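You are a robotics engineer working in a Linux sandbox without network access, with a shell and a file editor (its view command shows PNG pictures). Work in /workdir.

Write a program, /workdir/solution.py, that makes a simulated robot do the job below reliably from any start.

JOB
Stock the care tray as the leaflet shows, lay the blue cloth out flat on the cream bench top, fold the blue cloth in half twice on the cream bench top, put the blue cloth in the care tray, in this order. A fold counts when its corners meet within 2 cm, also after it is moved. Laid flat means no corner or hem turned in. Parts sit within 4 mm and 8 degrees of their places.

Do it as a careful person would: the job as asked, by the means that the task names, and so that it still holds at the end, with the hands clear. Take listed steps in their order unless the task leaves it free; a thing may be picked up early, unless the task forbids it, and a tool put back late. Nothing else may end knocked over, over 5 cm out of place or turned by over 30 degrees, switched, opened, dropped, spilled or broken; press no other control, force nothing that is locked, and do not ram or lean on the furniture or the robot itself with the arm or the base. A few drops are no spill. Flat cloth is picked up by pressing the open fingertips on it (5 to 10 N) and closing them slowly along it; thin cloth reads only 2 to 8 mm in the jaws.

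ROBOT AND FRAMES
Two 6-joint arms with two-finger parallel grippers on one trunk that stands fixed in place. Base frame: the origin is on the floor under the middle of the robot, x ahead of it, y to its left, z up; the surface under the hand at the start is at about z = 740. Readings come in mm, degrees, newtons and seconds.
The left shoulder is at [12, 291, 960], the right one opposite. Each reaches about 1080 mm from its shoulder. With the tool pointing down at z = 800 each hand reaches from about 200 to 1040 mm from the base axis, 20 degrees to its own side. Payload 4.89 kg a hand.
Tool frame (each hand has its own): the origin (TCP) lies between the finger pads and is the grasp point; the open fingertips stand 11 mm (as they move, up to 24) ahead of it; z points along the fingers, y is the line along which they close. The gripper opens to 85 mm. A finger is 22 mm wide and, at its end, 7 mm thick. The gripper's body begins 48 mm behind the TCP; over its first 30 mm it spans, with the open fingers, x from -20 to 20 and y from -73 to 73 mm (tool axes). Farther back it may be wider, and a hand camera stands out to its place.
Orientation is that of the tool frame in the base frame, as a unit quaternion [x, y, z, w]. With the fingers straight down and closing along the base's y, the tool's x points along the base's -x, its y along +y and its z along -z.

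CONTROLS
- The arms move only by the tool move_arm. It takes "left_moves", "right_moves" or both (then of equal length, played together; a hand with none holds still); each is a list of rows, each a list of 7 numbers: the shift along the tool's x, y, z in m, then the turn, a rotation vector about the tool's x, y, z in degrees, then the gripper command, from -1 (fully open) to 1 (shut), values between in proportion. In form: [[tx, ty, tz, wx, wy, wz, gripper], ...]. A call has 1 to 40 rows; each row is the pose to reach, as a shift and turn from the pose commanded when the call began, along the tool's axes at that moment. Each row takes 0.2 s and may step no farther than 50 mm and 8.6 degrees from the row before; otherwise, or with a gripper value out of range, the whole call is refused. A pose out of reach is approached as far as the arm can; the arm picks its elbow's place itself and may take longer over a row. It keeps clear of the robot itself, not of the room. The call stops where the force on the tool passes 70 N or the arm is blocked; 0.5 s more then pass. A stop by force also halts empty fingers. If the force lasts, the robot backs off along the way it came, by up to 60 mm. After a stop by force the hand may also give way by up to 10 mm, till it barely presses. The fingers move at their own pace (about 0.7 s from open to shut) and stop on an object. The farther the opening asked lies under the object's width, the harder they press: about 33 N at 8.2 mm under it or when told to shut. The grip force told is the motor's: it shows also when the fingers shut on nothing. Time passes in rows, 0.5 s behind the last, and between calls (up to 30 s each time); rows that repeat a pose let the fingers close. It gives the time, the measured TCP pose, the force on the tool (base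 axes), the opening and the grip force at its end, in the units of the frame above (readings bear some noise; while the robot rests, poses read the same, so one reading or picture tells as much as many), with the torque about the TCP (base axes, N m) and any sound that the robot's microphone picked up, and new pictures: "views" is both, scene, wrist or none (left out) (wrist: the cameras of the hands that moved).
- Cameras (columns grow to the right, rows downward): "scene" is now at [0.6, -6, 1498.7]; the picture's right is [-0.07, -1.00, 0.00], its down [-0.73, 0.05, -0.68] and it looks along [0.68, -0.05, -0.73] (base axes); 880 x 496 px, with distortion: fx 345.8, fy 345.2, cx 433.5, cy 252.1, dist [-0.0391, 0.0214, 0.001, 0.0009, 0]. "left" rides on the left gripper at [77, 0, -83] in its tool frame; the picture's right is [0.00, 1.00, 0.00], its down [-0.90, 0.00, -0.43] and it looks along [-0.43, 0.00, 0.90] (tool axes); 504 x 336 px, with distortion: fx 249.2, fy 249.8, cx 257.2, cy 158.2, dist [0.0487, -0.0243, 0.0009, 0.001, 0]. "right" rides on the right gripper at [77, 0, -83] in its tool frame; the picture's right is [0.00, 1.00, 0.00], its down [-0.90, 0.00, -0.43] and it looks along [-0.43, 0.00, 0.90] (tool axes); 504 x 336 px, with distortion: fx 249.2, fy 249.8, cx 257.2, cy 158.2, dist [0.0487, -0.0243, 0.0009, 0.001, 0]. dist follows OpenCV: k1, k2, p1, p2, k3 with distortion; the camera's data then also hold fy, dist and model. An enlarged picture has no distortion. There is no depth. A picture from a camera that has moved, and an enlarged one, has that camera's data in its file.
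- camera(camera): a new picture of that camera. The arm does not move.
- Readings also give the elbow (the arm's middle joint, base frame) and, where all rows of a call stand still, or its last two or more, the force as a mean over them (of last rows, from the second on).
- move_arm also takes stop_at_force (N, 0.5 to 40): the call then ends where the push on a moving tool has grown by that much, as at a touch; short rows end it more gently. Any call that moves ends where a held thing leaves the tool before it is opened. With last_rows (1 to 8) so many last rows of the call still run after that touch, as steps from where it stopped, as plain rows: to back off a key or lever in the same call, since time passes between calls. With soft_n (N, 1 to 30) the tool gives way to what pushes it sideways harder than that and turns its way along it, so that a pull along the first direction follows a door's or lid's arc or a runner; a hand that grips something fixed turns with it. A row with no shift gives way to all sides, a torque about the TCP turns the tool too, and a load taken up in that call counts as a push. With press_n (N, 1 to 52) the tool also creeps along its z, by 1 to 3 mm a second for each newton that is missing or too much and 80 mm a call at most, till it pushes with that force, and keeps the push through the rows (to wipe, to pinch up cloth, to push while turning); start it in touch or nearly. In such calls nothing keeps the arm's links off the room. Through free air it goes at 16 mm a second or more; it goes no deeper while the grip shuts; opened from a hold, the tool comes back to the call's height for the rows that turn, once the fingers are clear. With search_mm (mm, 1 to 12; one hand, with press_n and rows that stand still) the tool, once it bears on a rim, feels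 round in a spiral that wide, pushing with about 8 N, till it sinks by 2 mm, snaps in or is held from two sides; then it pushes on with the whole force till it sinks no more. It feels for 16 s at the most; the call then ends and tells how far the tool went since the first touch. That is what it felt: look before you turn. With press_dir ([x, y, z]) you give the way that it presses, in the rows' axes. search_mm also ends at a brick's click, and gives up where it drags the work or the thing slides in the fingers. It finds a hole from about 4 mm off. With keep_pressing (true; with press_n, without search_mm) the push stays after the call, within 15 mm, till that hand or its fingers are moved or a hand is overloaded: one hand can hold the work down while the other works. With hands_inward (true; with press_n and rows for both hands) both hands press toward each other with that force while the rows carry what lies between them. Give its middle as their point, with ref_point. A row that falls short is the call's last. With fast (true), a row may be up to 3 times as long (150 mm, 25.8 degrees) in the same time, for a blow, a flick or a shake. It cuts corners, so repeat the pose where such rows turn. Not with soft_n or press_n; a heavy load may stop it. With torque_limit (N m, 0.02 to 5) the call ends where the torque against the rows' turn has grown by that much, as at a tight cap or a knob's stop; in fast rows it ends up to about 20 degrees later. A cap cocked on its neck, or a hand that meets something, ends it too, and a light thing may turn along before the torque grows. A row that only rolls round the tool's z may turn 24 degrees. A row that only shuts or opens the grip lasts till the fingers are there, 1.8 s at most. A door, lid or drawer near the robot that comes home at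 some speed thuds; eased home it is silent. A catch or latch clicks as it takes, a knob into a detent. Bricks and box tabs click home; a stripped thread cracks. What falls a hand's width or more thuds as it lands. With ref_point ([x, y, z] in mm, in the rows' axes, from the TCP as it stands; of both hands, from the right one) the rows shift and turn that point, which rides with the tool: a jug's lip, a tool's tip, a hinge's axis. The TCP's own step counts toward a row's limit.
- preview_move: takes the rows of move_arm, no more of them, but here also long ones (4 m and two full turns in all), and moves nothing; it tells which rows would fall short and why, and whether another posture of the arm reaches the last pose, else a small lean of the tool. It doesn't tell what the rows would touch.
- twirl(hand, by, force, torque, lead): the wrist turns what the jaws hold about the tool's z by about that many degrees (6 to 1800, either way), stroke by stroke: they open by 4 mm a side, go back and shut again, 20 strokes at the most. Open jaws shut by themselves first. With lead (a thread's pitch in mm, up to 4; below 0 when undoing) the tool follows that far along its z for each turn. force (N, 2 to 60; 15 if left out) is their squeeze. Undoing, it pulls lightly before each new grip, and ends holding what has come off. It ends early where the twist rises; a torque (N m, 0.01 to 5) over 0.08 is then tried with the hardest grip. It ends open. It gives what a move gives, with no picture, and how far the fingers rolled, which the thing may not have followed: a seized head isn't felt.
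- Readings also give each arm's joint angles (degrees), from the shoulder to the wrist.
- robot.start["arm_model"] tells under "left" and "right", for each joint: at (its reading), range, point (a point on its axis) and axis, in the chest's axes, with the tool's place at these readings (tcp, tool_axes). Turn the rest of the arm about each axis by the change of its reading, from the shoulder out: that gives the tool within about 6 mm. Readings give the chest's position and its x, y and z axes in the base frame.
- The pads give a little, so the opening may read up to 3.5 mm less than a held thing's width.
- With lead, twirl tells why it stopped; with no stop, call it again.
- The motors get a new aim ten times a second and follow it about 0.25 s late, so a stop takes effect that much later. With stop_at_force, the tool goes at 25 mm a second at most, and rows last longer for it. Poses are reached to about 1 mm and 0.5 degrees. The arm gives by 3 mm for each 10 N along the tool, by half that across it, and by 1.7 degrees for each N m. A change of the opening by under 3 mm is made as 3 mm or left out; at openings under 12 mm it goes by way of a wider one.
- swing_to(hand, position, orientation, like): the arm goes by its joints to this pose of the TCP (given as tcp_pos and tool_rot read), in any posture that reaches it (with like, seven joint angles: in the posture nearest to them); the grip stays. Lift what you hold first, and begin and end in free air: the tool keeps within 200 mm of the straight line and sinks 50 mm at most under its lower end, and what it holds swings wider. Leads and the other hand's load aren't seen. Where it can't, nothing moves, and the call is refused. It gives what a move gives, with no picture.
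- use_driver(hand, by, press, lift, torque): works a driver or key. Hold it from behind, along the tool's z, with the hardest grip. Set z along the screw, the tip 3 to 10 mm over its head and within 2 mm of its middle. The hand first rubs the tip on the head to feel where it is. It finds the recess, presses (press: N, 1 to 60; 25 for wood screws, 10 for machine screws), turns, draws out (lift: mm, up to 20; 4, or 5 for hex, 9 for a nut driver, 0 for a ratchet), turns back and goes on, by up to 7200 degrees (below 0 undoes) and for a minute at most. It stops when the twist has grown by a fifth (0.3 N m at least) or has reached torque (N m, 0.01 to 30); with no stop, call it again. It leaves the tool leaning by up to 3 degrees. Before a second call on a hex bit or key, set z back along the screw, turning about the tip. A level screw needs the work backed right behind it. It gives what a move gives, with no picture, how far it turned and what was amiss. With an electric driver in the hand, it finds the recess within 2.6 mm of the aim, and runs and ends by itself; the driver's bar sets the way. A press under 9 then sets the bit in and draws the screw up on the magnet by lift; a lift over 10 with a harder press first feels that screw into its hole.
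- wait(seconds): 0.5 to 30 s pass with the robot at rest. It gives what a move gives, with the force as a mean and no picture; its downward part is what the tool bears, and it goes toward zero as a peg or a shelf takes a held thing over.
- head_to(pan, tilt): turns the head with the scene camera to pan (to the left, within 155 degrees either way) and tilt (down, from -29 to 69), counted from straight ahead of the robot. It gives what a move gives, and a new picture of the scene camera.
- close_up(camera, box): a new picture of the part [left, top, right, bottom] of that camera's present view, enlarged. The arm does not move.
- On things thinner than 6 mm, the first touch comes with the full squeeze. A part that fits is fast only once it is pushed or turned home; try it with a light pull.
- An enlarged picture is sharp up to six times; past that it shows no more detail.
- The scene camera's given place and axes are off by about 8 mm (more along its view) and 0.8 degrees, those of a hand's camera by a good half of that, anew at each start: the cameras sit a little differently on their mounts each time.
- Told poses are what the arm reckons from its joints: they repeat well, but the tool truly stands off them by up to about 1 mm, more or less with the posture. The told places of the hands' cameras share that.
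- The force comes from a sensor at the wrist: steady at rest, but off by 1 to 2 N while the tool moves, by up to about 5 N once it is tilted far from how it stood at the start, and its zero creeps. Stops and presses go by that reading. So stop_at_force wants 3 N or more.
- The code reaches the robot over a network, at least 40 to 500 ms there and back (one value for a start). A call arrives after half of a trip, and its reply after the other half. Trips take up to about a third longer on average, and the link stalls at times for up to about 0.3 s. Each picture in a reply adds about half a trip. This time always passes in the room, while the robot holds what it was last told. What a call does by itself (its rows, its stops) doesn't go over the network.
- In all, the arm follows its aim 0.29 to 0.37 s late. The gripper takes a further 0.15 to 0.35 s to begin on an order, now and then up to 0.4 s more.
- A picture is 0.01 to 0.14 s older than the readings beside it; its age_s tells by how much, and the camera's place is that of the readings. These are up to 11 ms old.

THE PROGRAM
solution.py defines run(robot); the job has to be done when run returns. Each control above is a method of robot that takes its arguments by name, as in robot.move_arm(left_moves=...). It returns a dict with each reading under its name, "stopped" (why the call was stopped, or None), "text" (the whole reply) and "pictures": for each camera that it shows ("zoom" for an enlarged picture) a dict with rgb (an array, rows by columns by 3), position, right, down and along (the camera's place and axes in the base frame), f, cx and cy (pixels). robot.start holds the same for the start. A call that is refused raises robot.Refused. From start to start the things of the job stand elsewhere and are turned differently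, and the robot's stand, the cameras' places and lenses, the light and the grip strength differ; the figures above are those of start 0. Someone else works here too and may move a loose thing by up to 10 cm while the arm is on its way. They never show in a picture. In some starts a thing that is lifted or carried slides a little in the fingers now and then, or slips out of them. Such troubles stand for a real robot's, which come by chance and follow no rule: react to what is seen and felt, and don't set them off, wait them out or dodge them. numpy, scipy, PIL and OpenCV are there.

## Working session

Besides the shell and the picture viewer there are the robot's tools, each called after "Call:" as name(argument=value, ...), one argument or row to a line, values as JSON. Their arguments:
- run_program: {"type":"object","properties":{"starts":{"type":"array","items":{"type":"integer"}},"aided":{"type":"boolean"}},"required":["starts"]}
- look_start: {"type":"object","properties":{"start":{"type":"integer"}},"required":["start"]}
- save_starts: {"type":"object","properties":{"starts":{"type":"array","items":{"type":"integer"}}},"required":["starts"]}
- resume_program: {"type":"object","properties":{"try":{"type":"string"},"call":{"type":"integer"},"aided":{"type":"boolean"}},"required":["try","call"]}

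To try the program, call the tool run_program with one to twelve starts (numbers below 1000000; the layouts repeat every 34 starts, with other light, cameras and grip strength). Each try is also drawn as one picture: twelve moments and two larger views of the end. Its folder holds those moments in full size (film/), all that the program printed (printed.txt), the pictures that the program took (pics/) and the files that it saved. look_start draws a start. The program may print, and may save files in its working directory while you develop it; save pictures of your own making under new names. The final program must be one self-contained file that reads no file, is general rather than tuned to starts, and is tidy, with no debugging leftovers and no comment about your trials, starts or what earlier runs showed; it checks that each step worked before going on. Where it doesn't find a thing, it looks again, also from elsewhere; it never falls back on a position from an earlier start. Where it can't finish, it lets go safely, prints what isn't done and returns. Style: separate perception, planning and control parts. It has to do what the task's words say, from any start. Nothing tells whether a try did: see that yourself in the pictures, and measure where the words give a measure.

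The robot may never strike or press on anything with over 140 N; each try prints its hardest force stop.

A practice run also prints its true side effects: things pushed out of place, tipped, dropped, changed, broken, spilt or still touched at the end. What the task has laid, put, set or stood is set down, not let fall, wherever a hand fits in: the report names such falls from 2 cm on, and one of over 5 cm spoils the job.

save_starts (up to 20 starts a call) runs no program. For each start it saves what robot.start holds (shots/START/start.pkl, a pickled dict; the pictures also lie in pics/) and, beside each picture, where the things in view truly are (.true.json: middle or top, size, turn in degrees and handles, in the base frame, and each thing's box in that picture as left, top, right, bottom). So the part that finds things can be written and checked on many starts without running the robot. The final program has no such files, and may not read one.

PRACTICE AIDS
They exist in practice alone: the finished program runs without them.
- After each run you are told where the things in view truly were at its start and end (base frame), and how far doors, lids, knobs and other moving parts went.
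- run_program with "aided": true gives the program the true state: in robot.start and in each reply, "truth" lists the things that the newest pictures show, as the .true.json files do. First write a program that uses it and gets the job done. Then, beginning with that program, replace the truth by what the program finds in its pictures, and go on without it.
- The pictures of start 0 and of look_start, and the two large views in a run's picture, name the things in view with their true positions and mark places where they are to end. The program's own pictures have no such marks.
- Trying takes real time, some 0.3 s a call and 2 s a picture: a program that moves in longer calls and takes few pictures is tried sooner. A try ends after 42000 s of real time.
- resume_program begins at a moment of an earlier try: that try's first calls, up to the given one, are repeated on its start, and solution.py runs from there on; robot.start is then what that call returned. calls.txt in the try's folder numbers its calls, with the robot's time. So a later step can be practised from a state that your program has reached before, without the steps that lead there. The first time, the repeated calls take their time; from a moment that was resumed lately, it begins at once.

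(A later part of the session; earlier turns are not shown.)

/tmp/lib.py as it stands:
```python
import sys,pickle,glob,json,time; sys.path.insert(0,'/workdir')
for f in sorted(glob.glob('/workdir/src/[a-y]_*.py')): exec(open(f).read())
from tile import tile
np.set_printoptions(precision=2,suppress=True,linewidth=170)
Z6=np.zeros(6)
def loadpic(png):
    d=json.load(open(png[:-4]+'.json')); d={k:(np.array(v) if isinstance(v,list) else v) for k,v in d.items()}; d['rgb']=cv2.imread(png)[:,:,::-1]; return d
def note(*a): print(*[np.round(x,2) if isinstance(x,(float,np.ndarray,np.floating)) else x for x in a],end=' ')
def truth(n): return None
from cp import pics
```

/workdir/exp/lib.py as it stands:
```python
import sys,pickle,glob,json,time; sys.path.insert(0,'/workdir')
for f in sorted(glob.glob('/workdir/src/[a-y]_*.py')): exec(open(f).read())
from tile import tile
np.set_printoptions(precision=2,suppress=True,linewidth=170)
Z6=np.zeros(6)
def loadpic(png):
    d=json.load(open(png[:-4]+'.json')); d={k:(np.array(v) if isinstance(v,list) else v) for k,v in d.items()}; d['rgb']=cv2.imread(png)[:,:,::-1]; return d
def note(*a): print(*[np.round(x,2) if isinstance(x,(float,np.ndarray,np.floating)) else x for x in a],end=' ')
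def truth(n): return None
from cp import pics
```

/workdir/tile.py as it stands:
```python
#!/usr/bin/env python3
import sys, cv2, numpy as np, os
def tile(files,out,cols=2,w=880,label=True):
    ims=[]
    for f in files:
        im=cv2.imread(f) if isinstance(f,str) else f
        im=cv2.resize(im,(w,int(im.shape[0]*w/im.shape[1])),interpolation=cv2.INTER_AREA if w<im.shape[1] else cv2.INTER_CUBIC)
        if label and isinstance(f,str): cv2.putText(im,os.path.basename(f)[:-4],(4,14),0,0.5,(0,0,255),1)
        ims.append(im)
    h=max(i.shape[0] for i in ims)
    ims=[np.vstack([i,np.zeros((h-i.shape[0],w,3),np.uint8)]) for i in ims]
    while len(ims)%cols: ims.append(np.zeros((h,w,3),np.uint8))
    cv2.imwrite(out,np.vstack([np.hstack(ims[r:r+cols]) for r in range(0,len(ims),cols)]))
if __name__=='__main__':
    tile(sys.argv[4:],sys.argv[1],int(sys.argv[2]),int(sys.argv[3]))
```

View /workdir/v/a.png

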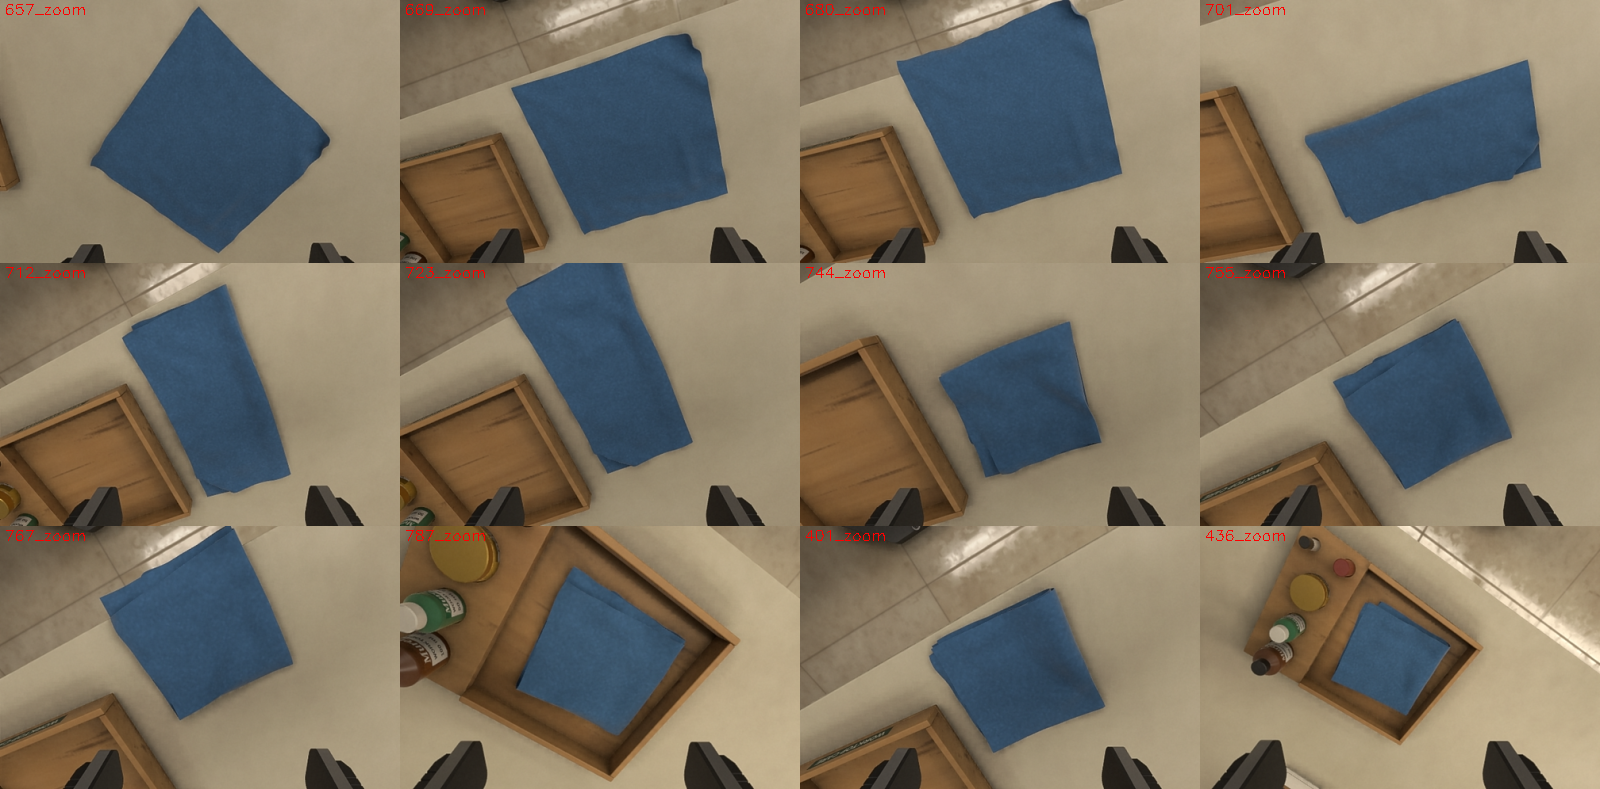

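```bash
cd /workdir && cat src/f_cloth.py; cat src/c_view.py
```

```text
def blueness(view, reference, points):
    """About 1 where the view shows the cloth's colour at the points, about 0 elsewhere, NaN out of sight."""
    shade = shades(view.colours(points), reference)
    return np.minimum((shade[..., 2] - shade[..., 1]) / 0.76, shade[..., 2] / 0.3)


def largest_part(mask):
    labels, count = ndimage.label(mask)
    return labels == 1 + np.argmax(np.bincount(labels.ravel())[1:]) if count else mask


def spot_cloth(view, reference, bench):
    """Points of the bench top that the cloth covers in a view from afar."""
    corners = [bench.point(u, v) for u in (-20, BENCH_DEPTH) for v in (-BENCH_WIDTH / 2, BENCH_WIDTH / 2)]
    plan = Plan(np.min(corners, 0), np.max(corners, 0), BENCH_Z + 10, 5.0)
    blue = (np.nan_to_num(blueness(view, reference, plan.points)) > 0.55) & (bench.inset(plan.points) > 0)
    points = plan.points[largest_part(ndimage.binary_opening(blue))]
    return points if len(points) > 150 else None


# A corner that lacks this much of its tip is turned in.
SMALLEST_EAR = 8.0
# A place to pinch, with the bearing from there into the cloth.
Pinch = namedtuple("Pinch", "point inward")
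# A point of the outline: its index there, its angle, and how much it is like a corner that lies flat (0 to 1).
Tip = namedtuple("Tip", "point inward index angle squareness")


class Outline:
    """The cloth as seen from above: points 1 mm apart, running anticlockwise, with the closest view of it."""

    def __init__(self, plan, blue, view):
        mask = ndimage.binary_fill_holes(largest_part(ndimage.binary_opening(np.nan_to_num(blue) > 0.5)))
        self.area, self.view = float(mask.sum()) * plan.step ** 2, view
        self.whole = self.area > 4000 and not (ndimage.binary_dilation(mask, iterations=5) & np.isnan(blue)).any()
        if self.area > 500:
            self.centre = plan.points[mask].mean(0)
            border = max(cv2.findContours(mask.astype(np.uint8), cv2.RETR_EXTERNAL, cv2.CHAIN_APPROX_NONE)[0], key=len)
            points = plan.place(ndimage.gaussian_filter1d(border[:, 0, ::-1].astype(float), 1.0, axis=0, mode="wrap"))
            if np.cross(points - self.centre, np.roll(points, -1, 0) - self.centre)[:, 2].sum() < 0:
                points = points[::-1]
            runs = np.cumsum(np.linalg.norm(points - np.roll(points, 1, 0), axis=1))
            self.points = np.column_stack([np.interp(np.arange(runs[-1]), runs, each, period=runs[-1]) for each in points.T])
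            self.tips = self._tips()

    def run(self, first, count):
        return self.points[(first + np.arange(min(count, 0), max(count, 0))) % len(self.points)]

    def _tips(self):
        ahead, behind = (np.roll(self.points, shift, 0) - self.points for shift in (-25, 25))
        angles = np.degrees(np.arctan2(np.cross(ahead, behind)[:, 2], (ahead * behind).sum(1))) % 360
        tips = []
        for index in np.flatnonzero((angles == ndimage.minimum_filter1d(angles, 41, mode="wrap")) & (angles < 148)):
            point = self.points[index]
            legs = [self.run(index + 8 * way, 70 * way) for way in (1, -1)]
            lines = [fit_line(leg) for leg in legs]
            ways = [way * np.sign(way @ (middle - point)) for middle, way in lines]
            angle = (bearing(ways[1]) - bearing(ways[0])) % 360
            bent = max(abs(np.cross(np.vstack([leg, point]) - middle, way)[:, 2]).max()
                       for leg, (middle, way) in zip(legs, lines))
            squareness = math.exp(-0.5 * ((angle - 90) / 12) ** 2 - 0.5 * (bent / 5) ** 2)
            tips.append(Tip(point, bearing(ahead[index]) + angles[index] / 2, int(index), float(angles[index]), squareness))
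        return tips

    def edge(self, index):
        """Any point of the outline, as a tip."""
        points = self.run(index - 15, 31)
        return Tip(points[15], bearing(points[-1] - points[0]) + 90, index % len(self.points), 180.0, 0.0)

    def bulge(self, first, last):
        """How far the outline strays from the straight line, on its way from one tip to another."""
        points = self.run(first.index, (last.index - first.index) % len(self.points))
        return float(abs(np.cross(points - first.point, unit(last.point - first.point))[:, 2]).max())

    def quadrangle(self):
        """The corners of the four lines that fit the outline, anticlockwise, and the outline's distances from them."""
        box = cv2.boxPoints(cv2.minAreaRect(self.points[:, :2].astype(np.float32)))
        corners = sorted((at(corner, self.centre[2]) for corner in box), key=lambda corner: bearing(corner - self.centre))
        for _ in range(3):
            sides = np.array([side_distance(self.points, corners[i], corners[(i + 1) % 4]) for i in range(4)])
            lines = []
            for i in range(4):
                own = self.points[sides.argmin(0) == i]
                lines.append(fit_line(own, 3.0) if len(own) > 10 else (corners[i], unit(corners[(i + 1) % 4] - corners[i])))
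            corners = [meeting(lines[i - 1], lines[i]) for i in range(4)]
        return np.array(corners), np.min([side_distance(self.points, corners[i - 1], corners[i]) for i in range(4)], 0)

    def index_of(self, point):
        return int(np.argmin(np.linalg.norm(self.points - point, axis=1)))

    def nearest(self, point):
        return self.points[self.index_of(point)]

    def corners(self):
        """Its four corners, anticlockwise, on the bench top; of a corner that is turned in, the middle of the crease."""
        corners = []
        for corner in self.quadrangle()[0]:
            outermost, nearest = self.points[np.argmax(self.points @ unit(corner - self.centre))], self.nearest(corner)
            corners.append(at(nearest if apart(nearest, corner) > 7 and (corner - outermost) @ (corner - self.centre) > 0
                              else outermost, BENCH_Z))
        return np.array(corners)

    def whole_corner(self, corner):
        """Where the hems beside a corner meet."""
        index = self.index_of(corner)
        for skipped in (24, 45):
            hems = [fit_line(self.run(index + skipped * way, 40 * way)) for way in (1, -1)]
            if abs(hems[0][1] @ hems[1][1]) < 0.45:
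                break
        return at(meeting(*hems), BENCH_Z)

    def bluntness(self, corner):
        """How much is missing of the tip at a corner."""
        tip = self.whole_corner(corner)
        return apart(self.nearest(tip), tip) * np.sign((tip - corner) @ at(corner - self.centre))

    def is_open(self):
        """Whether it shows four corners, so that smoothing can do the rest."""
        corners = self.corners()
        return (self.area > 0.82 * CLOTH_SIDE ** 2 and min(side_lengths(corners)) > 0.8 * CLOTH_SIDE
                and max(map(self.bluntness, corners)) < 50)

    def is_flat(self, leeway=0.0):
        """Whether it is the whole square, with no corner or hem turned in."""
        corners = self.corners()
        return (self.area > (CLOTH_SIDE - 1.5 - leeway) ** 2 and min(side_lengths(corners)) > CLOTH_SIDE - 5 - 2 * leeway
                and abs(apart(*corners[::2]) - apart(*corners[1::2])) < 14 + 6 * leeway
                and max(map(self.bluntness, corners)) < SMALLEST_EAR)

    def top_layer(self):
        """Points of the top layer, which ends where the shading changes sharply."""
        plan = Plan.around(self.centre, 175, self.centre[2], 0.5)
        border = plan.cell(self.points)[:, ::-1].round().astype(np.int32)
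        inside = cv2.fillPoly(np.zeros(plan.points.shape[:2], np.uint8), [border], 1) > 0
        shading = np.nan_to_num(tones(self.view.colours(plan.points)[..., 1:].mean(-1)))
        even = ndimage.gaussian_gradient_magnitude(shading, 2.4) < 0.03 * plan.step
        top = largest_part(ndimage.binary_opening(inside & even, iterations=2))
        return plan.points[ndimage.binary_dilation(top, np.ones((3, 3)), iterations=4) if top.any() else inside]

    def corner_spread(self, outward):
        """How far apart the layers' tips are seen at the corner that points toward a bearing."""
        corners = self.quadrangle()[0]
        corners = np.roll(corners, -np.argmax(corners @ heading(outward)), 0)
        outward = bearing(unit(corners[0] - corners[1]) + unit(corners[0] - corners[3]))
        near, top = self.run(self.index_of(corners[0]) - 35, 70), self.top_layer()
        tips = [points[np.argmax(points @ heading(outward + turn))] for points, turn in ((near, -30), (near, 30), (top, 0))]
        return max(side_lengths(np.array(tips)))

    def is_oblong(self, width, length, leeway):
        """Whether it has the shape of the cloth folded to this size."""
        sides = np.array(side_lengths(self.quadrangle()[0]))
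        excess = min((np.roll(sides, first) - (width, length) * 2 for first in (0, 1)), key=norm)
        return -16 < excess.min() and excess.max() < leeway and 0.93 < self.area / (width * length) < 1.14

    def agrees(self, views, references):
        """Whether the views show the cloth just inside this outline and none just outside it."""
        points = self.points[::5]
        outward = np.cross(np.roll(points, -2, 0) - np.roll(points, 2, 0), UP)
        outward *= 9 / np.linalg.norm(outward, axis=1, keepdims=True)
        wrong, seen = 0, 0
        for view, reference in zip(views, references):
            shown = view.shows(points - outward) & view.shows(points + outward)
            bare = likeness(shades(view.colours(points - outward), reference), "bench") > 0.1
            wrong += (shown & (bare | (blueness(view, reference, points + outward) > 0.7))).sum()
            seen += shown.sum()
        note("agrees", wrong, seen)
        return wrong <= 0.3 * seen


def corners_from(outline, side):
    """The outline's corners, beginning with those of the side that faces a bearing."""
    corners = outline.corners()
    facings = [bearing(last - first) - 90 for first, last in zip(corners, np.roll(corners, -1, 0))]
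    return np.roll(corners, -np.argmin(abs(wrap(np.array(facings) - side))), 0)


def side_lengths(corners):
    return [apart(first, last) for first, last in zip(corners, np.roll(corners, -1, 0))]


def fit_line(points, tolerance=None):
    """A point of the best line and its direction; with a tolerance, points farther off count less."""
    weights = np.ones(len(points))
    for _ in range(4 if tolerance else 1):
        middle = weights @ points / weights.sum()
        way = np.linalg.svd((points - middle) * np.sqrt(weights)[:, None], full_matrices=False)[2][0]
        weights = 1 / (1 + (np.cross(points - middle, way)[:, 2] / (tolerance or 1)) ** 2) ** 2
    return middle, way


def meeting(first, second):
    return first[0] + first[1] * cross(second[0] - first[0], second[1])[2] / (cross(first[1], second[1])[2] or 1e-6)


def side_distance(points, first, last):
    share = np.clip((points - first) @ (last - first) / max(norm(last - first) ** 2, 1e-6), 0, 1)
    return np.linalg.norm(points - first - share[:, None] * (last - first), axis=1)


def see_cloth(views, references, near, bench, z=BENCH_Z + 2):
    """The cloth's outline from views that may each show a part of it; the first view that shows a place counts."""
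    plan = Plan.around(near, 380, z, 1.0)
    blue = np.full(plan.points.shape[:2], np.nan)
    for view, reference in zip(views, references):
        seen = blueness(view, reference, plan.points)
        seen[~(view.shows(plan.points))] = np.nan
        blue = np.where(np.isnan(blue), seen, blue)
    blue[bench.inset(plan.points) < -40] = 0
    return Outline(plan, blue, views[0])


def corner_drift(view, reference, corner, outward):
    """How far a corner of the cloth, which points toward a bearing, has moved. Nothing if it is not in plain sight."""
    plan = Plan.around(corner, 28, BENCH_Z + 2, 0.5)
    blue = np.nan_to_num(blueness(view, reference, plan.points)) > 0.5
    points = plan.points[largest_part(ndimage.binary_opening(blue, iterations=3))]
    if len(points) > 200:
        tip = points[np.argmax(points @ heading(outward))]
        if apart(tip, corner) < 22 and view.shows(ring(tip, 5, 8)[0]).all():
            return at(tip - corner)
    return np.zeros(3)


# ======================================================================================
# Perception
# ======================================================================================

class View:
    """A picture with its camera. mount corrects the told camera: turn, then shift, in its own axes."""

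    def __init__(self, picture, camera, mount):
        self.camera = camera
        self.rgb = np.asarray(picture["rgb"], np.float32)
        self.told = Pose(np.array(picture["position"], float),
                         np.column_stack([picture["right"], picture["down"], picture["along"]]))
        self.focal = np.array([picture["f"], picture.get("fy", picture["f"])], float)
        self.middle = np.array([picture["cx"], picture["cy"]], float)
        self.dist = np.array(picture["dist"], float) if picture.get("dist") is not None else np.zeros(5)
        self.size = np.array(self.rgb.shape[1::-1])
        self.unhidden = np.ones(self.rgb.shape[:2], np.float32)
        self.remount(mount)

    def hide(self, spheres):
        """Marks the parts of the picture that show the robot, given as spheres."""
        for *centre, radius in spheres:
            depth = (centre - self.eye) @ self.axes[:, 2]
            if depth > max(3 * radius, 0.5 * norm(centre - self.eye)):
                size = (radius + 3) * self.focal[0] / depth
                cv2.circle(self.unhidden, tuple(int(value) for value in self.project(centre)), int(size), 0, -1)
        return self

    def remount(self, mount):
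        self.eye = self.told.p + self.told.R @ mount[3:]
        self.axes = self.told.R @ rotation(mount[:3])

    def project(self, points):
        local = (np.asarray(points, float) - self.eye) @ self.axes
        depth = np.maximum(local[..., 2], 1.0)
        x, y = local[..., 0] / depth, local[..., 1] / depth
        if self.dist.any():
            k1, k2, p1, p2, k3 = self.dist
            r = np.minimum(x * x + y * y, 3.0)
            gain = 1 + r * (k1 + r * (k2 + r * k3))
            x, y = (x * gain + 2 * p1 * x * y + p2 * (r + 2 * x * x),
                    y * gain + p1 * (r + 2 * y * y) + 2 * p2 * x * y)
        return np.stack([x, y], -1) * self.focal + self.middle

    def rays(self, pixels):
        flat = (np.asarray(pixels, float).reshape(-1, 2) - self.middle) / self.focal
        if self.dist.any():
            flat = cv2.undistortPoints(flat[:, None], np.eye(3), self.dist)[:, 0]
        return np.column_stack([flat, np.ones(len(flat))]) @ self.axes.T

    def onto(self, pixels, z):
        """Where the rays through the pixels meet the level plane at z."""
        rays = self.rays(pixels)
        return self.eye + rays * ((z - self.eye[2]) / rays[:, 2])[:, None]

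    def _read(self, layer, points, outside):
        pixels = self.project(points).astype(np.float32)
        sheet = pixels.reshape(-1, pixels.shape[-2], 2) if pixels.ndim > 1 else pixels.reshape(1, 1, 2)
        seen = cv2.remap(layer, sheet, None, cv2.INTER_LINEAR, borderValue=(outside,) * 3)
        return seen.reshape(pixels.shape[:-1] + layer.shape[2:])

    def colours(self, points):
        """Colours seen at an array of points, NaN outside the picture."""
        return self._read(self.rgb, points, np.nan)

    def shows(self, points):
        return self._read(self.unhidden, points, 0.0) > 0.5


class Plan:
    """A level grid for redrawing pictures as seen from above: rows run along x, columns along y."""

    def __init__(self, low, high, z, step):
        self.low, self.z, self.step = np.array(low[:2], float), z, step
        x, y = np.arange(low[0], high[0], step), np.arange(low[1], high[1], step)
        self.points = np.stack(np.broadcast_arrays(x[:, None], y[None, :], float(z)), -1)

    @classmethod
    def around(cls, centre, half, z, step):
        return cls(np.array(centre[:2]) - half, np.array(centre[:2]) + half, z, step)

    def place(self, cells):
        cells = np.asarray(cells, float)
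        return np.concatenate([self.low + cells * self.step, np.full(cells.shape[:-1] + (1,), self.z)], -1)

    def cell(self, points):
        return (np.asarray(points, float)[..., :2] - self.low) / self.step

    def read(self, layer, points, outside=0.0):
        cells = np.moveaxis(self.cell(points), -1, 0)
        return ndimage.map_coordinates(np.asarray(layer, np.float32), cells, order=1, cval=outside)


def tones(rgb):
    return np.log(rgb + 8.0)


def find_edges(view, points, outward, reach, brighter_outside=False):
    """The clearest change of colour within reach of each point, along its outward direction.

    Returns the pixels and the heights of the steps found there; 0 where nothing is seen."""
    pace = min(0.25, reach / 12)
    shifts = np.arange(-reach - 1.0, reach + 1.0 + pace / 2, pace)
    profile = tones(view.colours(points[:, None] + shifts[:, None] * outward[:, None]))
    slope = ndimage.gaussian_filter1d(profile, 0.45 / pace, axis=1, order=1, mode="nearest") / pace
    steps = slope.mean(2) if brighter_outside else np.sqrt((slope ** 2).mean(2))
    steps = np.nan_to_num(steps)
    rows = np.arange(len(points))
    best = np.argmax(steps * np.exp(-0.5 * (shifts / reach) ** 2), 1).clip(1, len(shifts) - 2)
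    before, peak, after = steps[rows, best - 1], steps[rows, best], steps[rows, best + 1]
    between = np.clip(0.5 * (after - before) / np.maximum(2 * peak - before - after, 1e-6), -1, 1)
    found = points + (shifts[best] + between * pace)[:, None] * outward
    return view.project(found), np.where(np.isnan(profile).any((1, 2)), 0.0, peak)


def robust_step(design, offsets, weights, trust, moved, tolerances):
    """The change of parameters that explains most of the offsets; trust holds moved plus the change near zero."""
    change = np.zeros(len(trust))
    for tolerance in tolerances:
        scale = np.sqrt(weights) / (1 + ((offsets - design @ change) / tolerance) ** 2)
        change = np.linalg.lstsq(np.vstack([design * scale[:, None], np.diag(trust)]),
                                 np.r_[offsets * scale, -moved * trust], rcond=None)[0]
    return change
```

```bash
cd /workdir && cat src/j_fold_plans.py; sed -n 255,310p src/i_cloth_plans.py
```

```text
# The cloth is folded from the bench's front edge, where a hem that overhangs can be clasped by its two faces.
OVERHANG, EDGE_GAP, CLASP_INSET, PARTING = 16.0, 1.2, 14.0, 16.0
CLOSING = np.linspace(65.0, 0.0, 14)
# The way of a hem that is folded over: how far along and how high it is, as shares of its whole way, and the shares
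# of the fingers' first and last tilt.
ARCH = ((0, 0, 1, 0), (0, 0.025, 1, 0), (0.12, 0.18, 0.6, 0), (0.3, 0.35, 0.2, 0),
        (0.5, 0.42, 0, 0.5), (0.75, 0.26, 0, 1), (0.94, 0.06, 0, 1), (1, 0, 0, 1))
# The way up with the folded cloth: how far in and how high the fingertips are, and the share of their first tilt.
ASCENT = ((0, 0, 1), (0, 7, 1), (25, 50, 0.6), (75, 115, 0.1))
# Ways down into the tray: how far before the end and how high the fingertips are, and the share of their last tilt.
# The first draws the cloth over the tray's rim, which pulls all its layers taut; the second needs less room.
OVER_THE_RIM = ((215, 140, 2), (150, 90, 1.3), (100, 70, 1), (65, 50, 1), (35, 26, 1), (20, 15, 1), (0, 13, 1))
WITHIN_THE_RIM = ((136, 134, 0), (114, 112, 0.2), (76, 84, 0.7), (41, 50, 1), (27, 29, 1), (16, 14, 1), (0, 13, 1))
DESCENT = len(OVER_THE_RIM)
# The way of the opened fingers that brush a hem out of their grip: toward its edge, and up.
LEAVING = ((PARTING / 2, 0), (14, 6), (27, 9), (27, 60))

# How a hand clasps a hem: by how much its fingers point aside, on which side its camera is,
# and by how much its fingers point down.
Clasp = namedtuple("Clasp", "skew camera tilt")
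# A frame that the fingertips pass, with its u toward the cloth; and how much of its first tilt and of its last one
# the hand has there, counted from upright.
Pass = namedtuple("Pass", "frame first last")
# The poses of the open hand on its way under the hem, of the hand while it shuts, of the hand with the cloth, and of
# the hand that has let go; or all these by hand.
Clasping = namedtuple("Clasping", "cost coming closing going leaving")


def clasp_pose(frame, clasp, opening=0.0):
    """The fingertips on the frame's v, with their lowest edge at its height."""
    along, side = heading(frame.yaw + clasp.skew), clasp.camera * heading(frame.yaw + clasp.skew + 90)
    turn, aside = rotation(frame.axes[1] * clasp.tilt), math.sin(math.radians(clasp.skew))
    tip = frame.point(0, 10 * aside, (opening / 2 + 7) * abs(turn[2, 2]))
    return Pose(tip - turn @ (fingertip_lead(opening) * along + 11 * abs(aside) * frame.axes[0]),
                turn @ np.column_stack([side, cross(along, side), along]))


def under_hem(frame, clasp, opening, shift=(0, 0, 0)):
    """The open hand with its lower finger where it is in the clasp, or shifted from there in the frame's axes."""
    shut, upward = clasp_pose(frame, clasp), rotation(frame.axes[1] * clasp.tilt) @ UP
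    return Pose(shut.p + shut.R[:, 2] * (fingertip_lead(0) - fingertip_lead(opening)) + upward * opening / 2 + shift @ frame.axes,
                shut.R)


def scooping(frame, clasp):
    """The open hand comes down before the hem, reaches under it, and raises it along its arc on the lower finger."""
    shifts = ((-28, 0, 20), (-24, 0, -20), (0, 0, -31), (0, 0, -20), (-7, 0, -7), (-7, 0, 1), (0, 0, 0))
    return ([clasp_pose(Placed(frame.point(70, 0, 150), frame.yaw), clasp._replace(tilt=85))]
            + [under_hem(frame, clasp, CLOSING[0], shift) for shift in shifts])


def clasp_ways(arm, world, passes, last_tilts, leaving):
    """The ways for one hand to clasp the hem at the first pass and take it through the others."""
    ways = []
    for skew, camera in itertools.product(range(-50, 51, 10), (1, -1)):
        for tilt in (26, 33, 40, 46, 52):
            clasp = Clasp(skew, camera, tilt)
            coming, shut = scooping(passes[0].frame, clasp), clasp_pose(passes[0].frame, clasp)
            if (all(arm.slack(pose) > 3 for pose in coming + [shut]) and min(map(arm.own_gap, coming[2:4] + [shut])) > 4
                    and not world.shuns(coming[0]) and not world.shuns(shut)):
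                break
        else:
            continue
        for rank, last in enumerate(last_tilts):
            going = [clasp_pose(each.frame, clasp._replace(tilt=90 + each.first * (tilt - 90) + each.last * (last - 90)))
                     for each in passes]
            gone = [clasp_pose(frame, clasp._replace(tilt=last), PARTING) for frame in leaving]
            if (all(arm.slack(pose) > 8 for pose in gone + going[1:])
                    and all(world.clearance(arm.spheres(pose, PARTING)) > 4 for pose in gone + going[:0:-1])):
                closing = [under_hem(passes[0].frame, clasp, opening) for opening in CLOSING]
                ways.append(Clasping(0.03 * (tilt - 26) ** 2 + 0.04 * skew ** 2 + 5 * rank, coming, closing, going, gone))
                break
    return ways


def plan_clasping(arms, world, passes, last_tilts, way):
    """The best way for both hands to clasp a hem and take it through their passes, or None.

    way: 1 if the opened fingers are to brush the hem down along the last pass's u, -1 if against it."""
    ways = []
    for hand in HANDS:
        end = passes[hand][-1].frame
        leaving = [Placed(end.point(way * u, 0, height), end.yaw) for u, height in LEAVING]
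        ways.append(clasp_ways(arms[hand], world, passes[hand], last_tilts, leaving))
    for pair in sorted(itertools.product(*ways), key=lambda pair: pair[0].cost + pair[1].cost):
        costs, coming, closing, going, gone = (dict(zip(HANDS, each)) for each in zip(*pair))
        spheres = [arms[hand].spheres(coming[hand][-1], CLOSING[0]) for hand in HANDS]
        if (gap_between(*spheres) > 12 and min(map(world.clearance, spheres)) > 3
                and clear_way(arms, world, {hand: coming[hand] + going[hand] + gone[hand] for hand in HANDS})):
            return Clasping(sum(costs.values()), coming, closing, going, gone)
    return None


def clasp_places(bench, corners):
    """By hand: the frame of its clasp, and the near and the far corner of its side.

    corners: anticlockwise from the near left one."""
    return {hand: (Placed(bench.point(-EDGE_GAP, bench.local(near)[1] - side * CLASP_INSET, -2), bench.yaw), near, far)
            for hand, side, near, far in (("left", 1, corners[0], corners[3]), ("right", -1, corners[1], corners[2]))}


def plan_fold(arms, world, corners):
    """The best way to lay the near corners on the far ones, or None."""
    passes, yaw = {}, bearing(corners[3] - corners[2]) - 90
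    for hand, (start, near, far) in clasp_places(world.bench, corners).items():
        depth, inset, _ = -start.local(near)
        way, turn = Placed(far, yaw).point(-depth - 3, inset, 9) - start.centre, wrap(yaw - start.yaw)
        passes[hand] = [Pass(Placed(start.centre + share * way + UP * height * norm(way), start.yaw + share * turn), first, last)
                        for share, height, first, last in ARCH]
    return plan_clasping(arms, world, passes, (105, 90, 78), 1)


def plan_stowing(arms, world, corners):
    """The best way to lift the folded cloth by its near side and lay it into the compartment, or None."""
    places, tray = clasp_places(world.bench, corners), world.tray
    start = Placed(np.mean([frame.centre for frame, _, _ in places.values()], 0), world.bench.yaw)
    turns = sorted((wrap(tray.yaw + quarter - start.yaw) for quarter in (0, 90, 180, 270)), key=abs)[:3]
    for turn, descent, aside in itertools.product(turns, (OVER_THE_RIM, WITHIN_THE_RIM), (0, 9, -9, 18, -18)):
        end = Placed(Placed(tray.compartment(), start.yaw + turn).point(-46, aside), start.yaw + turn)
        first, last = start.point(95, 0, 2), end.point(descent[0][0], 0, -Tray.FLOOR)
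        if tray.local(last)[0] > Tray.BLOCK_FROM:
            continue
        crossed = world.distance(np.linspace(first, last, 12) + UP * 120).min() < 70
        over = [(Placed(first + share * (last - first) + UP * (275 if crossed else 200), start.yaw + share * turn),
                 0, share * descent[0][2]) for share in np.linspace(0, 1, 2 + int(abs(turn) // 15))]
        up = [(Placed(start.point(u, 0, height), start.yaw), share, 0) for u, height, share in ASCENT]
        down = [(Placed(end.point(u, 0, height), end.yaw), 0, share) for u, height, share in descent]
        passes = {hand: [Pass(Placed(frame.point(*start.local(places[hand][0].centre)), frame.yaw), *tilts)
                         for frame, *tilts in up + over + down] for hand in HANDS}
        plan = plan_clasping(arms, world, passes, (78, 90, 100), -1)
        if plan:
            return plan._replace(cost=plan.cost + abs(aside) + 0.3 * abs(turn) + 60 * (descent is WITHIN_THE_RIM))
    return None


def lane_corners(bench, across, width, length):
    return np.array([bench.point(u - OVERHANG, across + side * width / 2)
                     for u, side in ((0, 1), (0, -1), (length, -1), (length, 1))])


def plan_lanes(arms, world, near, width, length, planner):
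    """Places along the front edge where a cloth of this size can overhang for the planner's move, the best first."""
    bench, lanes = world.bench, []
    present, tray = bench.local(near)[1], bench.local(world.tray.centre)[1]
    for across in tray + np.sign(present - tray) * np.arange(0, 700, 12):
        corners = lane_corners(bench, across, width, length)
        margin = things_margin(world, np.linspace(corners, np.roll(corners, 1, 0), 8)).min()
        if len(lanes) == 4 or margin > 150 or bench.inset(corners[2:]).min() < 5:
            break
        plan = margin > 14 and planner(arms, world, corners)
        if plan:
            lanes.append((plan.cost + 0.6 * max(40 - margin, 0), across))
    return [across for _, across in sorted(lanes)]


def pin_ways(arm, points, turns):
    """Costs and poses for shut fingertips that go through the points while they turn with the cloth."""
    ways, far = [], int(np.argmax([apart(point, arm.base) for point in points]))
    for aside, pitch in itertools.product((0, 45, -45, 90, -90), (0, 10, 20, 30)):
        yaw = bearing(points[far] - arm.base) + aside - turns[far]
        poses = [air_pose(arm, point, tool_axes(yaw + turn, pitch), 12) for point, turn in zip(points, turns)]
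        if all(poses):
            ways.append((max(strain(arm, pose) for pose in poses) + abs(lean_of(poses[-1]) - lean_of(poses[0])), poses))
    return ways


def plan_pinning(arms, world, tracks, turns):
    """The cost and the stations for two fingertips that follow one of the pairs of tracks, each given with its cost."""
    options = []
    for cost, pair in tracks:
        for order in (pair, pair[::-1]):
            ways = [pin_ways(arms[hand], points, turns) for hand, points in zip(HANDS, order)]
            options += [(cost + left[0] + right[0], {"left": left[1], "right": right[1]})
                        for left, right in itertools.product(*ways)]
    return cheapest(arms, world, options)


def pin_places(corners):
    axes = Placed(corners[0], bearing(corners[0] - corners[1]) - 90).axes
    return corners + ((39, -20, 0), (39, 20, 0), (-21, 21, 0), (-21, -21, 0)) @ axes


def plan_shift(arms, world, corners, across):
    """A pinning that slides and turns the cloth till its first side lies along the front edge, or None."""
    hem = Placed((corners[0] + corners[1]) / 2, bearing(corners[0] - corners[1]) - 90)
    first, turn = Placed(corners.mean(0), hem.yaw), wrap(world.bench.yaw - hem.yaw)
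    way = Placed(world.bench.point(12, across), world.bench.yaw).point(*hem.local(first.centre)) - first.centre
    shares, shape = np.linspace(0, 1, 2 + int(abs(turn) // 10)), first.local(corners)
    away = unit(at(first.centre - world.tray.centre))
    for detour in (0, 25, 50, 80):
        frames = [Placed(first.centre + share * way + away * detour * math.sin(math.pi * share), first.yaw + share * turn)
                  for share in shares]
        for frame in frames[1:-1]:
            frame.centre += world.bench.axes[0] * max(0, 6 - world.bench.local(frame.centre + shape @ frame.axes)[:, 0].min())
        if all(things_margin(world, frame.centre + shape @ frame.axes).min() > 12 for frame in frames[1:-1]):
            break
    tracks = [[frame.point(*pin) for frame in frames] for pin in first.local(pin_places(corners))]
    pushed = max(way @ first.axes[0], 0)
    return plan_pinning(arms, world, ((2 * abs(turn) + 2 * pushed, tracks[:2]), (20 + 10 * (turn < 0), tracks[1::2]),
                                      (20 + 10 * (turn > 0), tracks[::2])), shares * turn)


def plan_pull(arms, world, corners, overhang=OVERHANG):
    """A pinning that pulls the first side straight out over the front edge, or None."""
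    inward, pulls = world.bench.axes[0], world.bench.local(corners[:2])[:, 0] + overhang + 2.5
    pins = pin_places(corners)[:2] + (overhang - OVERHANG) * inward
    return plan_pinning(arms, world, [(0, [[pin, pin - pull * inward] for pin, pull in zip(pins, pulls)])], (0, 0))


def plan_draw_back(arms, world, corners, length):
    """A pinning that draws the cloth away from the front edge by its far side, or None."""
    tracks = [[pin, pin + length * world.bench.axes[0]] for pin in pin_places(corners)[2:]]
    return plan_pinning(arms, world, [(0, tracks)], (0, 0))
        hem *= 0.7 + 0.3 * min(tips[i].squareness, tips[j].squareness)
        rough = np.interp(span, (170, 250, 340, 370), (0, 1, 1, 0)) * np.interp(bulge, (15, 60), (1, 0.8))
        choices.append((high * (low * hem + 0.25 * (1 - low) * rough) * (0.3 if stale[i] and stale[j] else 1), (i, j)))
    if len(marks) == 1 and any(stale):
        head = stale.index(True)
        tail = max(tips, key=lambda tip: apart(tip.point, tips[head].point))
        # Hems near the tail of a trailed cloth lie beyond its side corners, which a pinch would crease.
        for tip in (outline.edge(tail.index + way * 80) for way in (1, -1)) if beliefs[head] > 0.9 else ():
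            choices.append((np.interp(apart(tip.point, tips[head].point), (280, 330), (0.26, 0.36)), (head, len(tips))))
            tips, beliefs = tips + [tip], beliefs + [0.02]
    ranked = sorted(choices, key=lambda choice: -choice[0] * rng.uniform(0.93, 1.07) * 0.3 ** sum(
        apart(tips[i].point, place) < 30 for i in choice[1] for place in missed))
    others = [outline.edge(index) for index in rng.permutation(len(outline.points))[:12]]
    others += [others[0]._replace(point=outline.centre)]
    return [[(tips[i], beliefs[i]) for i in chosen] for merit, chosen in ranked if merit > 0] + [[(tip, 0.02)] for tip in others]


def square_on(first, last):
    """The two other corners of the flat cloth that lies to the left of the hem from first to last."""
    hem = Placed((first + last) / 2, bearing(last - first))
    return hem.point(HALF, CLOTH_SIDE), hem.point(-HALF, CLOTH_SIDE)


def sliding_ways(arm, world, points):
    """Costs and poses for shut fingertips that slide through the points."""
    ways, far = [], max(points, key=lambda point: apart(point, arm.base))
    for turn in (0, 30, -30, 60, -60):
        pose = pinch_pose(arm, world, far, bearing(far - arm.base) + turn, 0.0)
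        if pose:
            ways.append((strain(arm, pose) + 0.05 * apart(far, arm.base), [fingertips_at(point, pose.R) for point in points]))
    return sorted(ways, key=lambda way: way[0])[:2]


def plan_smoothing(arms, world, outline, side, pull):
    """Stations for two fingertips that draw the corners of one side out to a square and on by pull,
    and then skim out to their tips. Or None."""
    ears = [max(outline.bluntness(corner) - 2, 0) for corner in outline.corners()]
    corners = [corner + ear * unit(outline.whole_corner(corner) - corner) for corner, ear in zip(outline.corners(), ears)]
    goals = square_on(corners[(side + 2) % 4], corners[(side + 3) % 4])
    outward = bearing(goals[1] - goals[0]) - 90
    lines = []
    for i, goal, way in zip((side, (side + 1) % 4), goals, (-1, 1)):
        tip = goal + heading(outward) * pull + heading(outward + 90 * way)
        if free_margin(world, tip) < 6:
            return None
        inward, depth = -heading(outward + 45 * way), max(25, 2 * ears[i] + 22)
        lines.append((corners[i] + inward * depth, tip + inward * depth, tip + inward * 6))
    options = []
    for order in (lines, lines[::-1]):
        for left, right in itertools.product(*(sliding_ways(arms[hand], world, line) for hand, line in zip(HANDS, order))):
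            options.append((left[0] + right[0], {"left": left[1], "right": right[1]}))
    best = cheapest(arms, world, options)


def unsmoothed(corners, done):
```

```bash
cd /workdir && ls -t exp | head -24; cat cp.py; for f in $(ls -t exp/t_*.py | head -12); do if grep -q "corner_spread\|top_layer" $f; then echo "#### $f"; cat $f; fi; done | head -120; du -sh runs; df -h . | tail -1; ls runs | cut -d_ -f1 | uniq -c | tail -22 | tr '\n' ' '
```

```text
_all.py
_pre.py
p3.py
p2.py
t_plan2.py
t_raise.py
t_stages.py
t_spread.py
t_plan.py
l1.py
t_label5.py
t_label4.py
d2.py
d_head.py
d1.py
t_fringe.py
t_corner.py
t_bump2.py
t_bump.py
t_edge2.py
t_meet3.py
t_meet2.py
m2.py
t_meet.py
#!/usr/bin/env python3
# usage: cp.py RUNDIR COLS WIDTH call call ...  -> v/a.png with the pictures of these calls
import sys,glob,os
sys.path.insert(0,'/workdir'); from tile import tile
def pics(D):
    fs=sorted(f for f in glob.glob(D+'/pics/*.png') if not os.path.basename(f).startswith('000_')); fs.sort(key=lambda f:int(os.path.basename(f).split('_')[0]))
    ns=[int(l.split()[0]) for l in open(D+'/calls.txt') if l.split()[-1] in('close_up','camera','head_to')]
    return dict(zip(ns[len(ns)-len(fs):],fs))
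if __name__=='__main__':
    out=[]
    for a in sys.argv[4:]:
        D='/workdir/runs/'+sys.argv[1]
        if ':' in a: s,a=a.split(':'); D=D.split('_start')[0]+'_start'+s
        m=pics(D); out.append(m[max(k for k in m if k<=int(a))])
    tile(out,'/workdir/v/a.png',int(sys.argv[2]),int(sys.argv[3]))
8.0G	runs
/dev/vda        252G  9.8G   72G  13% /
      1 070       2 071      12 072       2 073       2 074      12 075      12 076      12 077       1 078       1 079       1 080       1 081       1 082       1 083       1 084       6 085      12 086       1 087       1 088       1 089       1 090      12 091 
```

```bash
cd /workdir && for s in 108 109; do ls runs/091_start$s/pics | grep png | sed 's/.png//; s/_zoom/z/; s/_left/l/; s/_right/r/; s/_scene/S/' | awk '$1+0>200' | tr '\n' ' '; echo; done
```

```text
205r 207r 208z 211r 212z 214r 215z 218r 219z 221r 222z 227r 228z 234r 236r 237z 239r 240z 242r 243z 246r 247z 249r 250z 255r 256z 258r 259z 262r 263z 264r 265z 271r 272z 274r 275z 278r 279z 284r 285z 287r 288z 290r 291z 292r 293z 300r 301z 303S 305l 306z 317l 318z 336l 337z 353l 354z 356l 357z 361l 362r 370l 371z 373l 374z 376l 377z 381l 382r 390l 391z 393l 394z 397l 398z 401l 402r 409l 410z 413l 414r 420l 421z 423l 424z 428l 429r 434l 435r 442l 443z 446l 447r 453l 454z 458l 459r 465l 466z 468l 469z 471l 472z 475l 476r 482l 483r 489l 490z 492l 493z 504l 505z 523l 524z 538l 539z 541l 542z 561l 562z 576l 577z 579l 580z 595l 596z 598l 599z 602l 603r 612l 613z 615l 616z 618l 619z 622l 623r 631l 632z 635l 636r 645l 646z 648l 649z 651l 652z 655l 656r 664l 665z 667l 668z 670l 671z 674l 675r 682l 683z 686l 687r 693l 694z 696l 697z 700l 701r 708l 709z 712l 713r 721l 722z 725l 726r 734l 735z 738l 739r 746l 747z 750l 751r 757l 758z 760l 761z 764l 765r 770l 771r 778l 779z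 782l 783r 789l 790z 796l 797r 803l 804z 806l 807z 809l 810z 814l 815r 820l 821r 827l 828z 831l 832r 838l 839z 842l 844r 850l 851z 853l 854z 857l 858r 863S 870r 871z 
201z 204r 205z 206r 207z 213r 214z 216S 218l 219z 231l 232z 250l 251z 262l 263z 280l 281z 285l 286r 295l 296z 298l 299z 302l 303r 312l 313z 316l 317r 326l 327z 330l 331r 340l 341z 344l 345r 352l 353z 356l 357r 363l 364z 366l 367z 369l 370z 374l 375r 380l 381r 388l 389z 392l 393r 400l 401z 407l 408r 415l 416z 418l 419z 422l 423r 428l 429r 436l 437z 440l 441r 448l 449z 452l 453r 459l 460z 462l 463z 466l 467r 473S 480r 481z 483r 484z 497l 498z 509l 510z 521l 522z 533l 534z 544l 545z 556l 557z 567l 568z 579l 580z 591l 592z 603l 604z 618l 619z 634l 635z 651l 652z 655l 656r 665l 666z 669l 670r 678l 679z 682l 683r 691l 692z 696l 697r 705l 706z 709l 710r 716l 717z 720l 721r 728l 729z 731l 732z 735l 736r 741l 742r 748l 749z 752l 753r 760l 761z 767l 768r 774l 775z 777l 778z 781l 782r 787l 788r 794l 795z 799l 800r 806l 807z 810l 811r 817l 818z 820l 821z 824l 825r 830S 837r 838z 
```

```bash
cd /workdir && cat exp/t_spread.py exp/t_corner.py; python3 - <<'E'
from tile import tile
d='runs/091_start108/pics/'; e='runs/091_start109/pics/'
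tile([d+'%03d_zoom.png'%n for n in (443,466,472,493)]+[e+'%03d_zoom.png'%n for n in (389,437,449,484)],'v/a.png',4,400)
E
```

```text
import sys; sys.path.insert(0,'/workdir/exp')
from t_fringe import *
def spreads(o):
    plan = Plan.around(o.centre, 175, o.centre[2], 0.5)
    border = plan.cell(o.points)[:, ::-1].round().astype(np.int32)
    inside = cv2.fillPoly(np.zeros(plan.points.shape[:2], np.uint8), [border], 1) > 0
    shading = np.nan_to_num(tones(o.view.colours(plan.points)[..., 1:].mean(-1)))
    even = ndimage.gaussian_gradient_magnitude(shading, 2.4) < 0.03 * plan.step
    top = plan.points[ndimage.binary_dilation(largest_part(ndimage.binary_opening(inside & even, iterations=2)),np.ones((3,3)),iterations=4)]
    out=[]; Q=o.quadrangle()[0]
    for i,c in enumerate(Q):
        b=bearing(unit(c-Q[i-1])+unit(c-Q[(i+1)%4])); near=o.points[np.linalg.norm(o.points-c,axis=1)<35]
        T=[near[np.argmax(near@heading(b+t))] for t in(-30,30)]+[top[np.argmax(top@heading(b))]]
        out.append(max(side_lengths(np.array(T))))
    return np.array(out),Q
R=[]
for name,k,gap,v,o in allcases():
    s,Q=spreads(o); R.append((k,-gap,name,s,Q,o))
for k,g,name,s,Q,o in sorted(R,key=lambda r:r[:3]):
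    if k==3: print(name,-g,'s%.0f/%.0f c%.0f'%(s[np.argmin(Q[:,0]+Q[:,1]*(-1 if name.endswith('83') else 1))],s.max(),o.top_shortfall()),end=' | ')
for K in 1,2: print('\n',K,['%d:%d'%(-g,o.top_shortfall()) for k,g,name,s,Q,o in sorted(R,key=lambda r:r[:3]) if k==K])
import sys,re; sys.path.insert(0,'/workdir/exp')
from lib import *
def cases(globs,tag='stow'):
    for g in globs:
      for D in sorted(glob.glob('/workdir/runs/'+g)):
        try: mounts,refs,pl,st,_=pickle.load(open(D+'/cal.pkl','rb')); L=open(D+'/log.txt').read().split('\n')
        except Exception: continue
        P=pics(D)
        for i,l in enumerate(L):
            m=re.search(r'#(\d+) GAP %s (\d+) '%tag,l)
            if not m: continue
            n=int(m[1]); t=[x for x in L[:i] if 'TRUE' in x][-1]; C=np.array(eval(t[t.index('[['):]))
            cam=P[n-1].split('_')[-1][:-4] if n-1 in P else None
            if cam not in HANDS or n not in P: continue
            v=View(loadpic(P[n]),cam,mounts[cam]); w=View(loadpic(P[n-1]),cam,mounts[cam])
            yield D.split('/')[-1].replace('_start','/'),int(m[2]),C,v,w,refs[cam]
if __name__=='__main__':
    out=[]
    for name,gap,C,v,w,ref in cases(sys.argv[2:],sys.argv[1]):
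        z=C[:,2].min()+3
        plan=Plan.around(C.mean(0),45,z,0.4); im=np.nan_to_num(v.colours(plan.points))
        g=im[...,2]; b=im[...,2]>im[...,0]*1.3; m=np.median(g[b]); im=np.ascontiguousarray(np.dstack([((g/m-1)*330+150).clip(0,255)]*3).astype(np.uint8))
        for c in C:
            q=plan.cell(v.onto(v.project(c),z)[0]); cv2.circle(im,(int(q[1]),int(q[0])),2,(0,0,255),-1)
        cv2.putText(im,'%s %d'%(name,gap),(3,16),0,0.55,(0,200,0),2); out.append((gap,im[:225,:225]))
    out=[o[1] for o in sorted(out,key=lambda o:-o[0])]
    while len(out)%7: out.append(out[0]*0)
    cv2.imwrite('/workdir/v/a.png',np.vstack([np.hstack(out[i:i+7]) for i in range(0,len(out),7)])); print(len(out))
```

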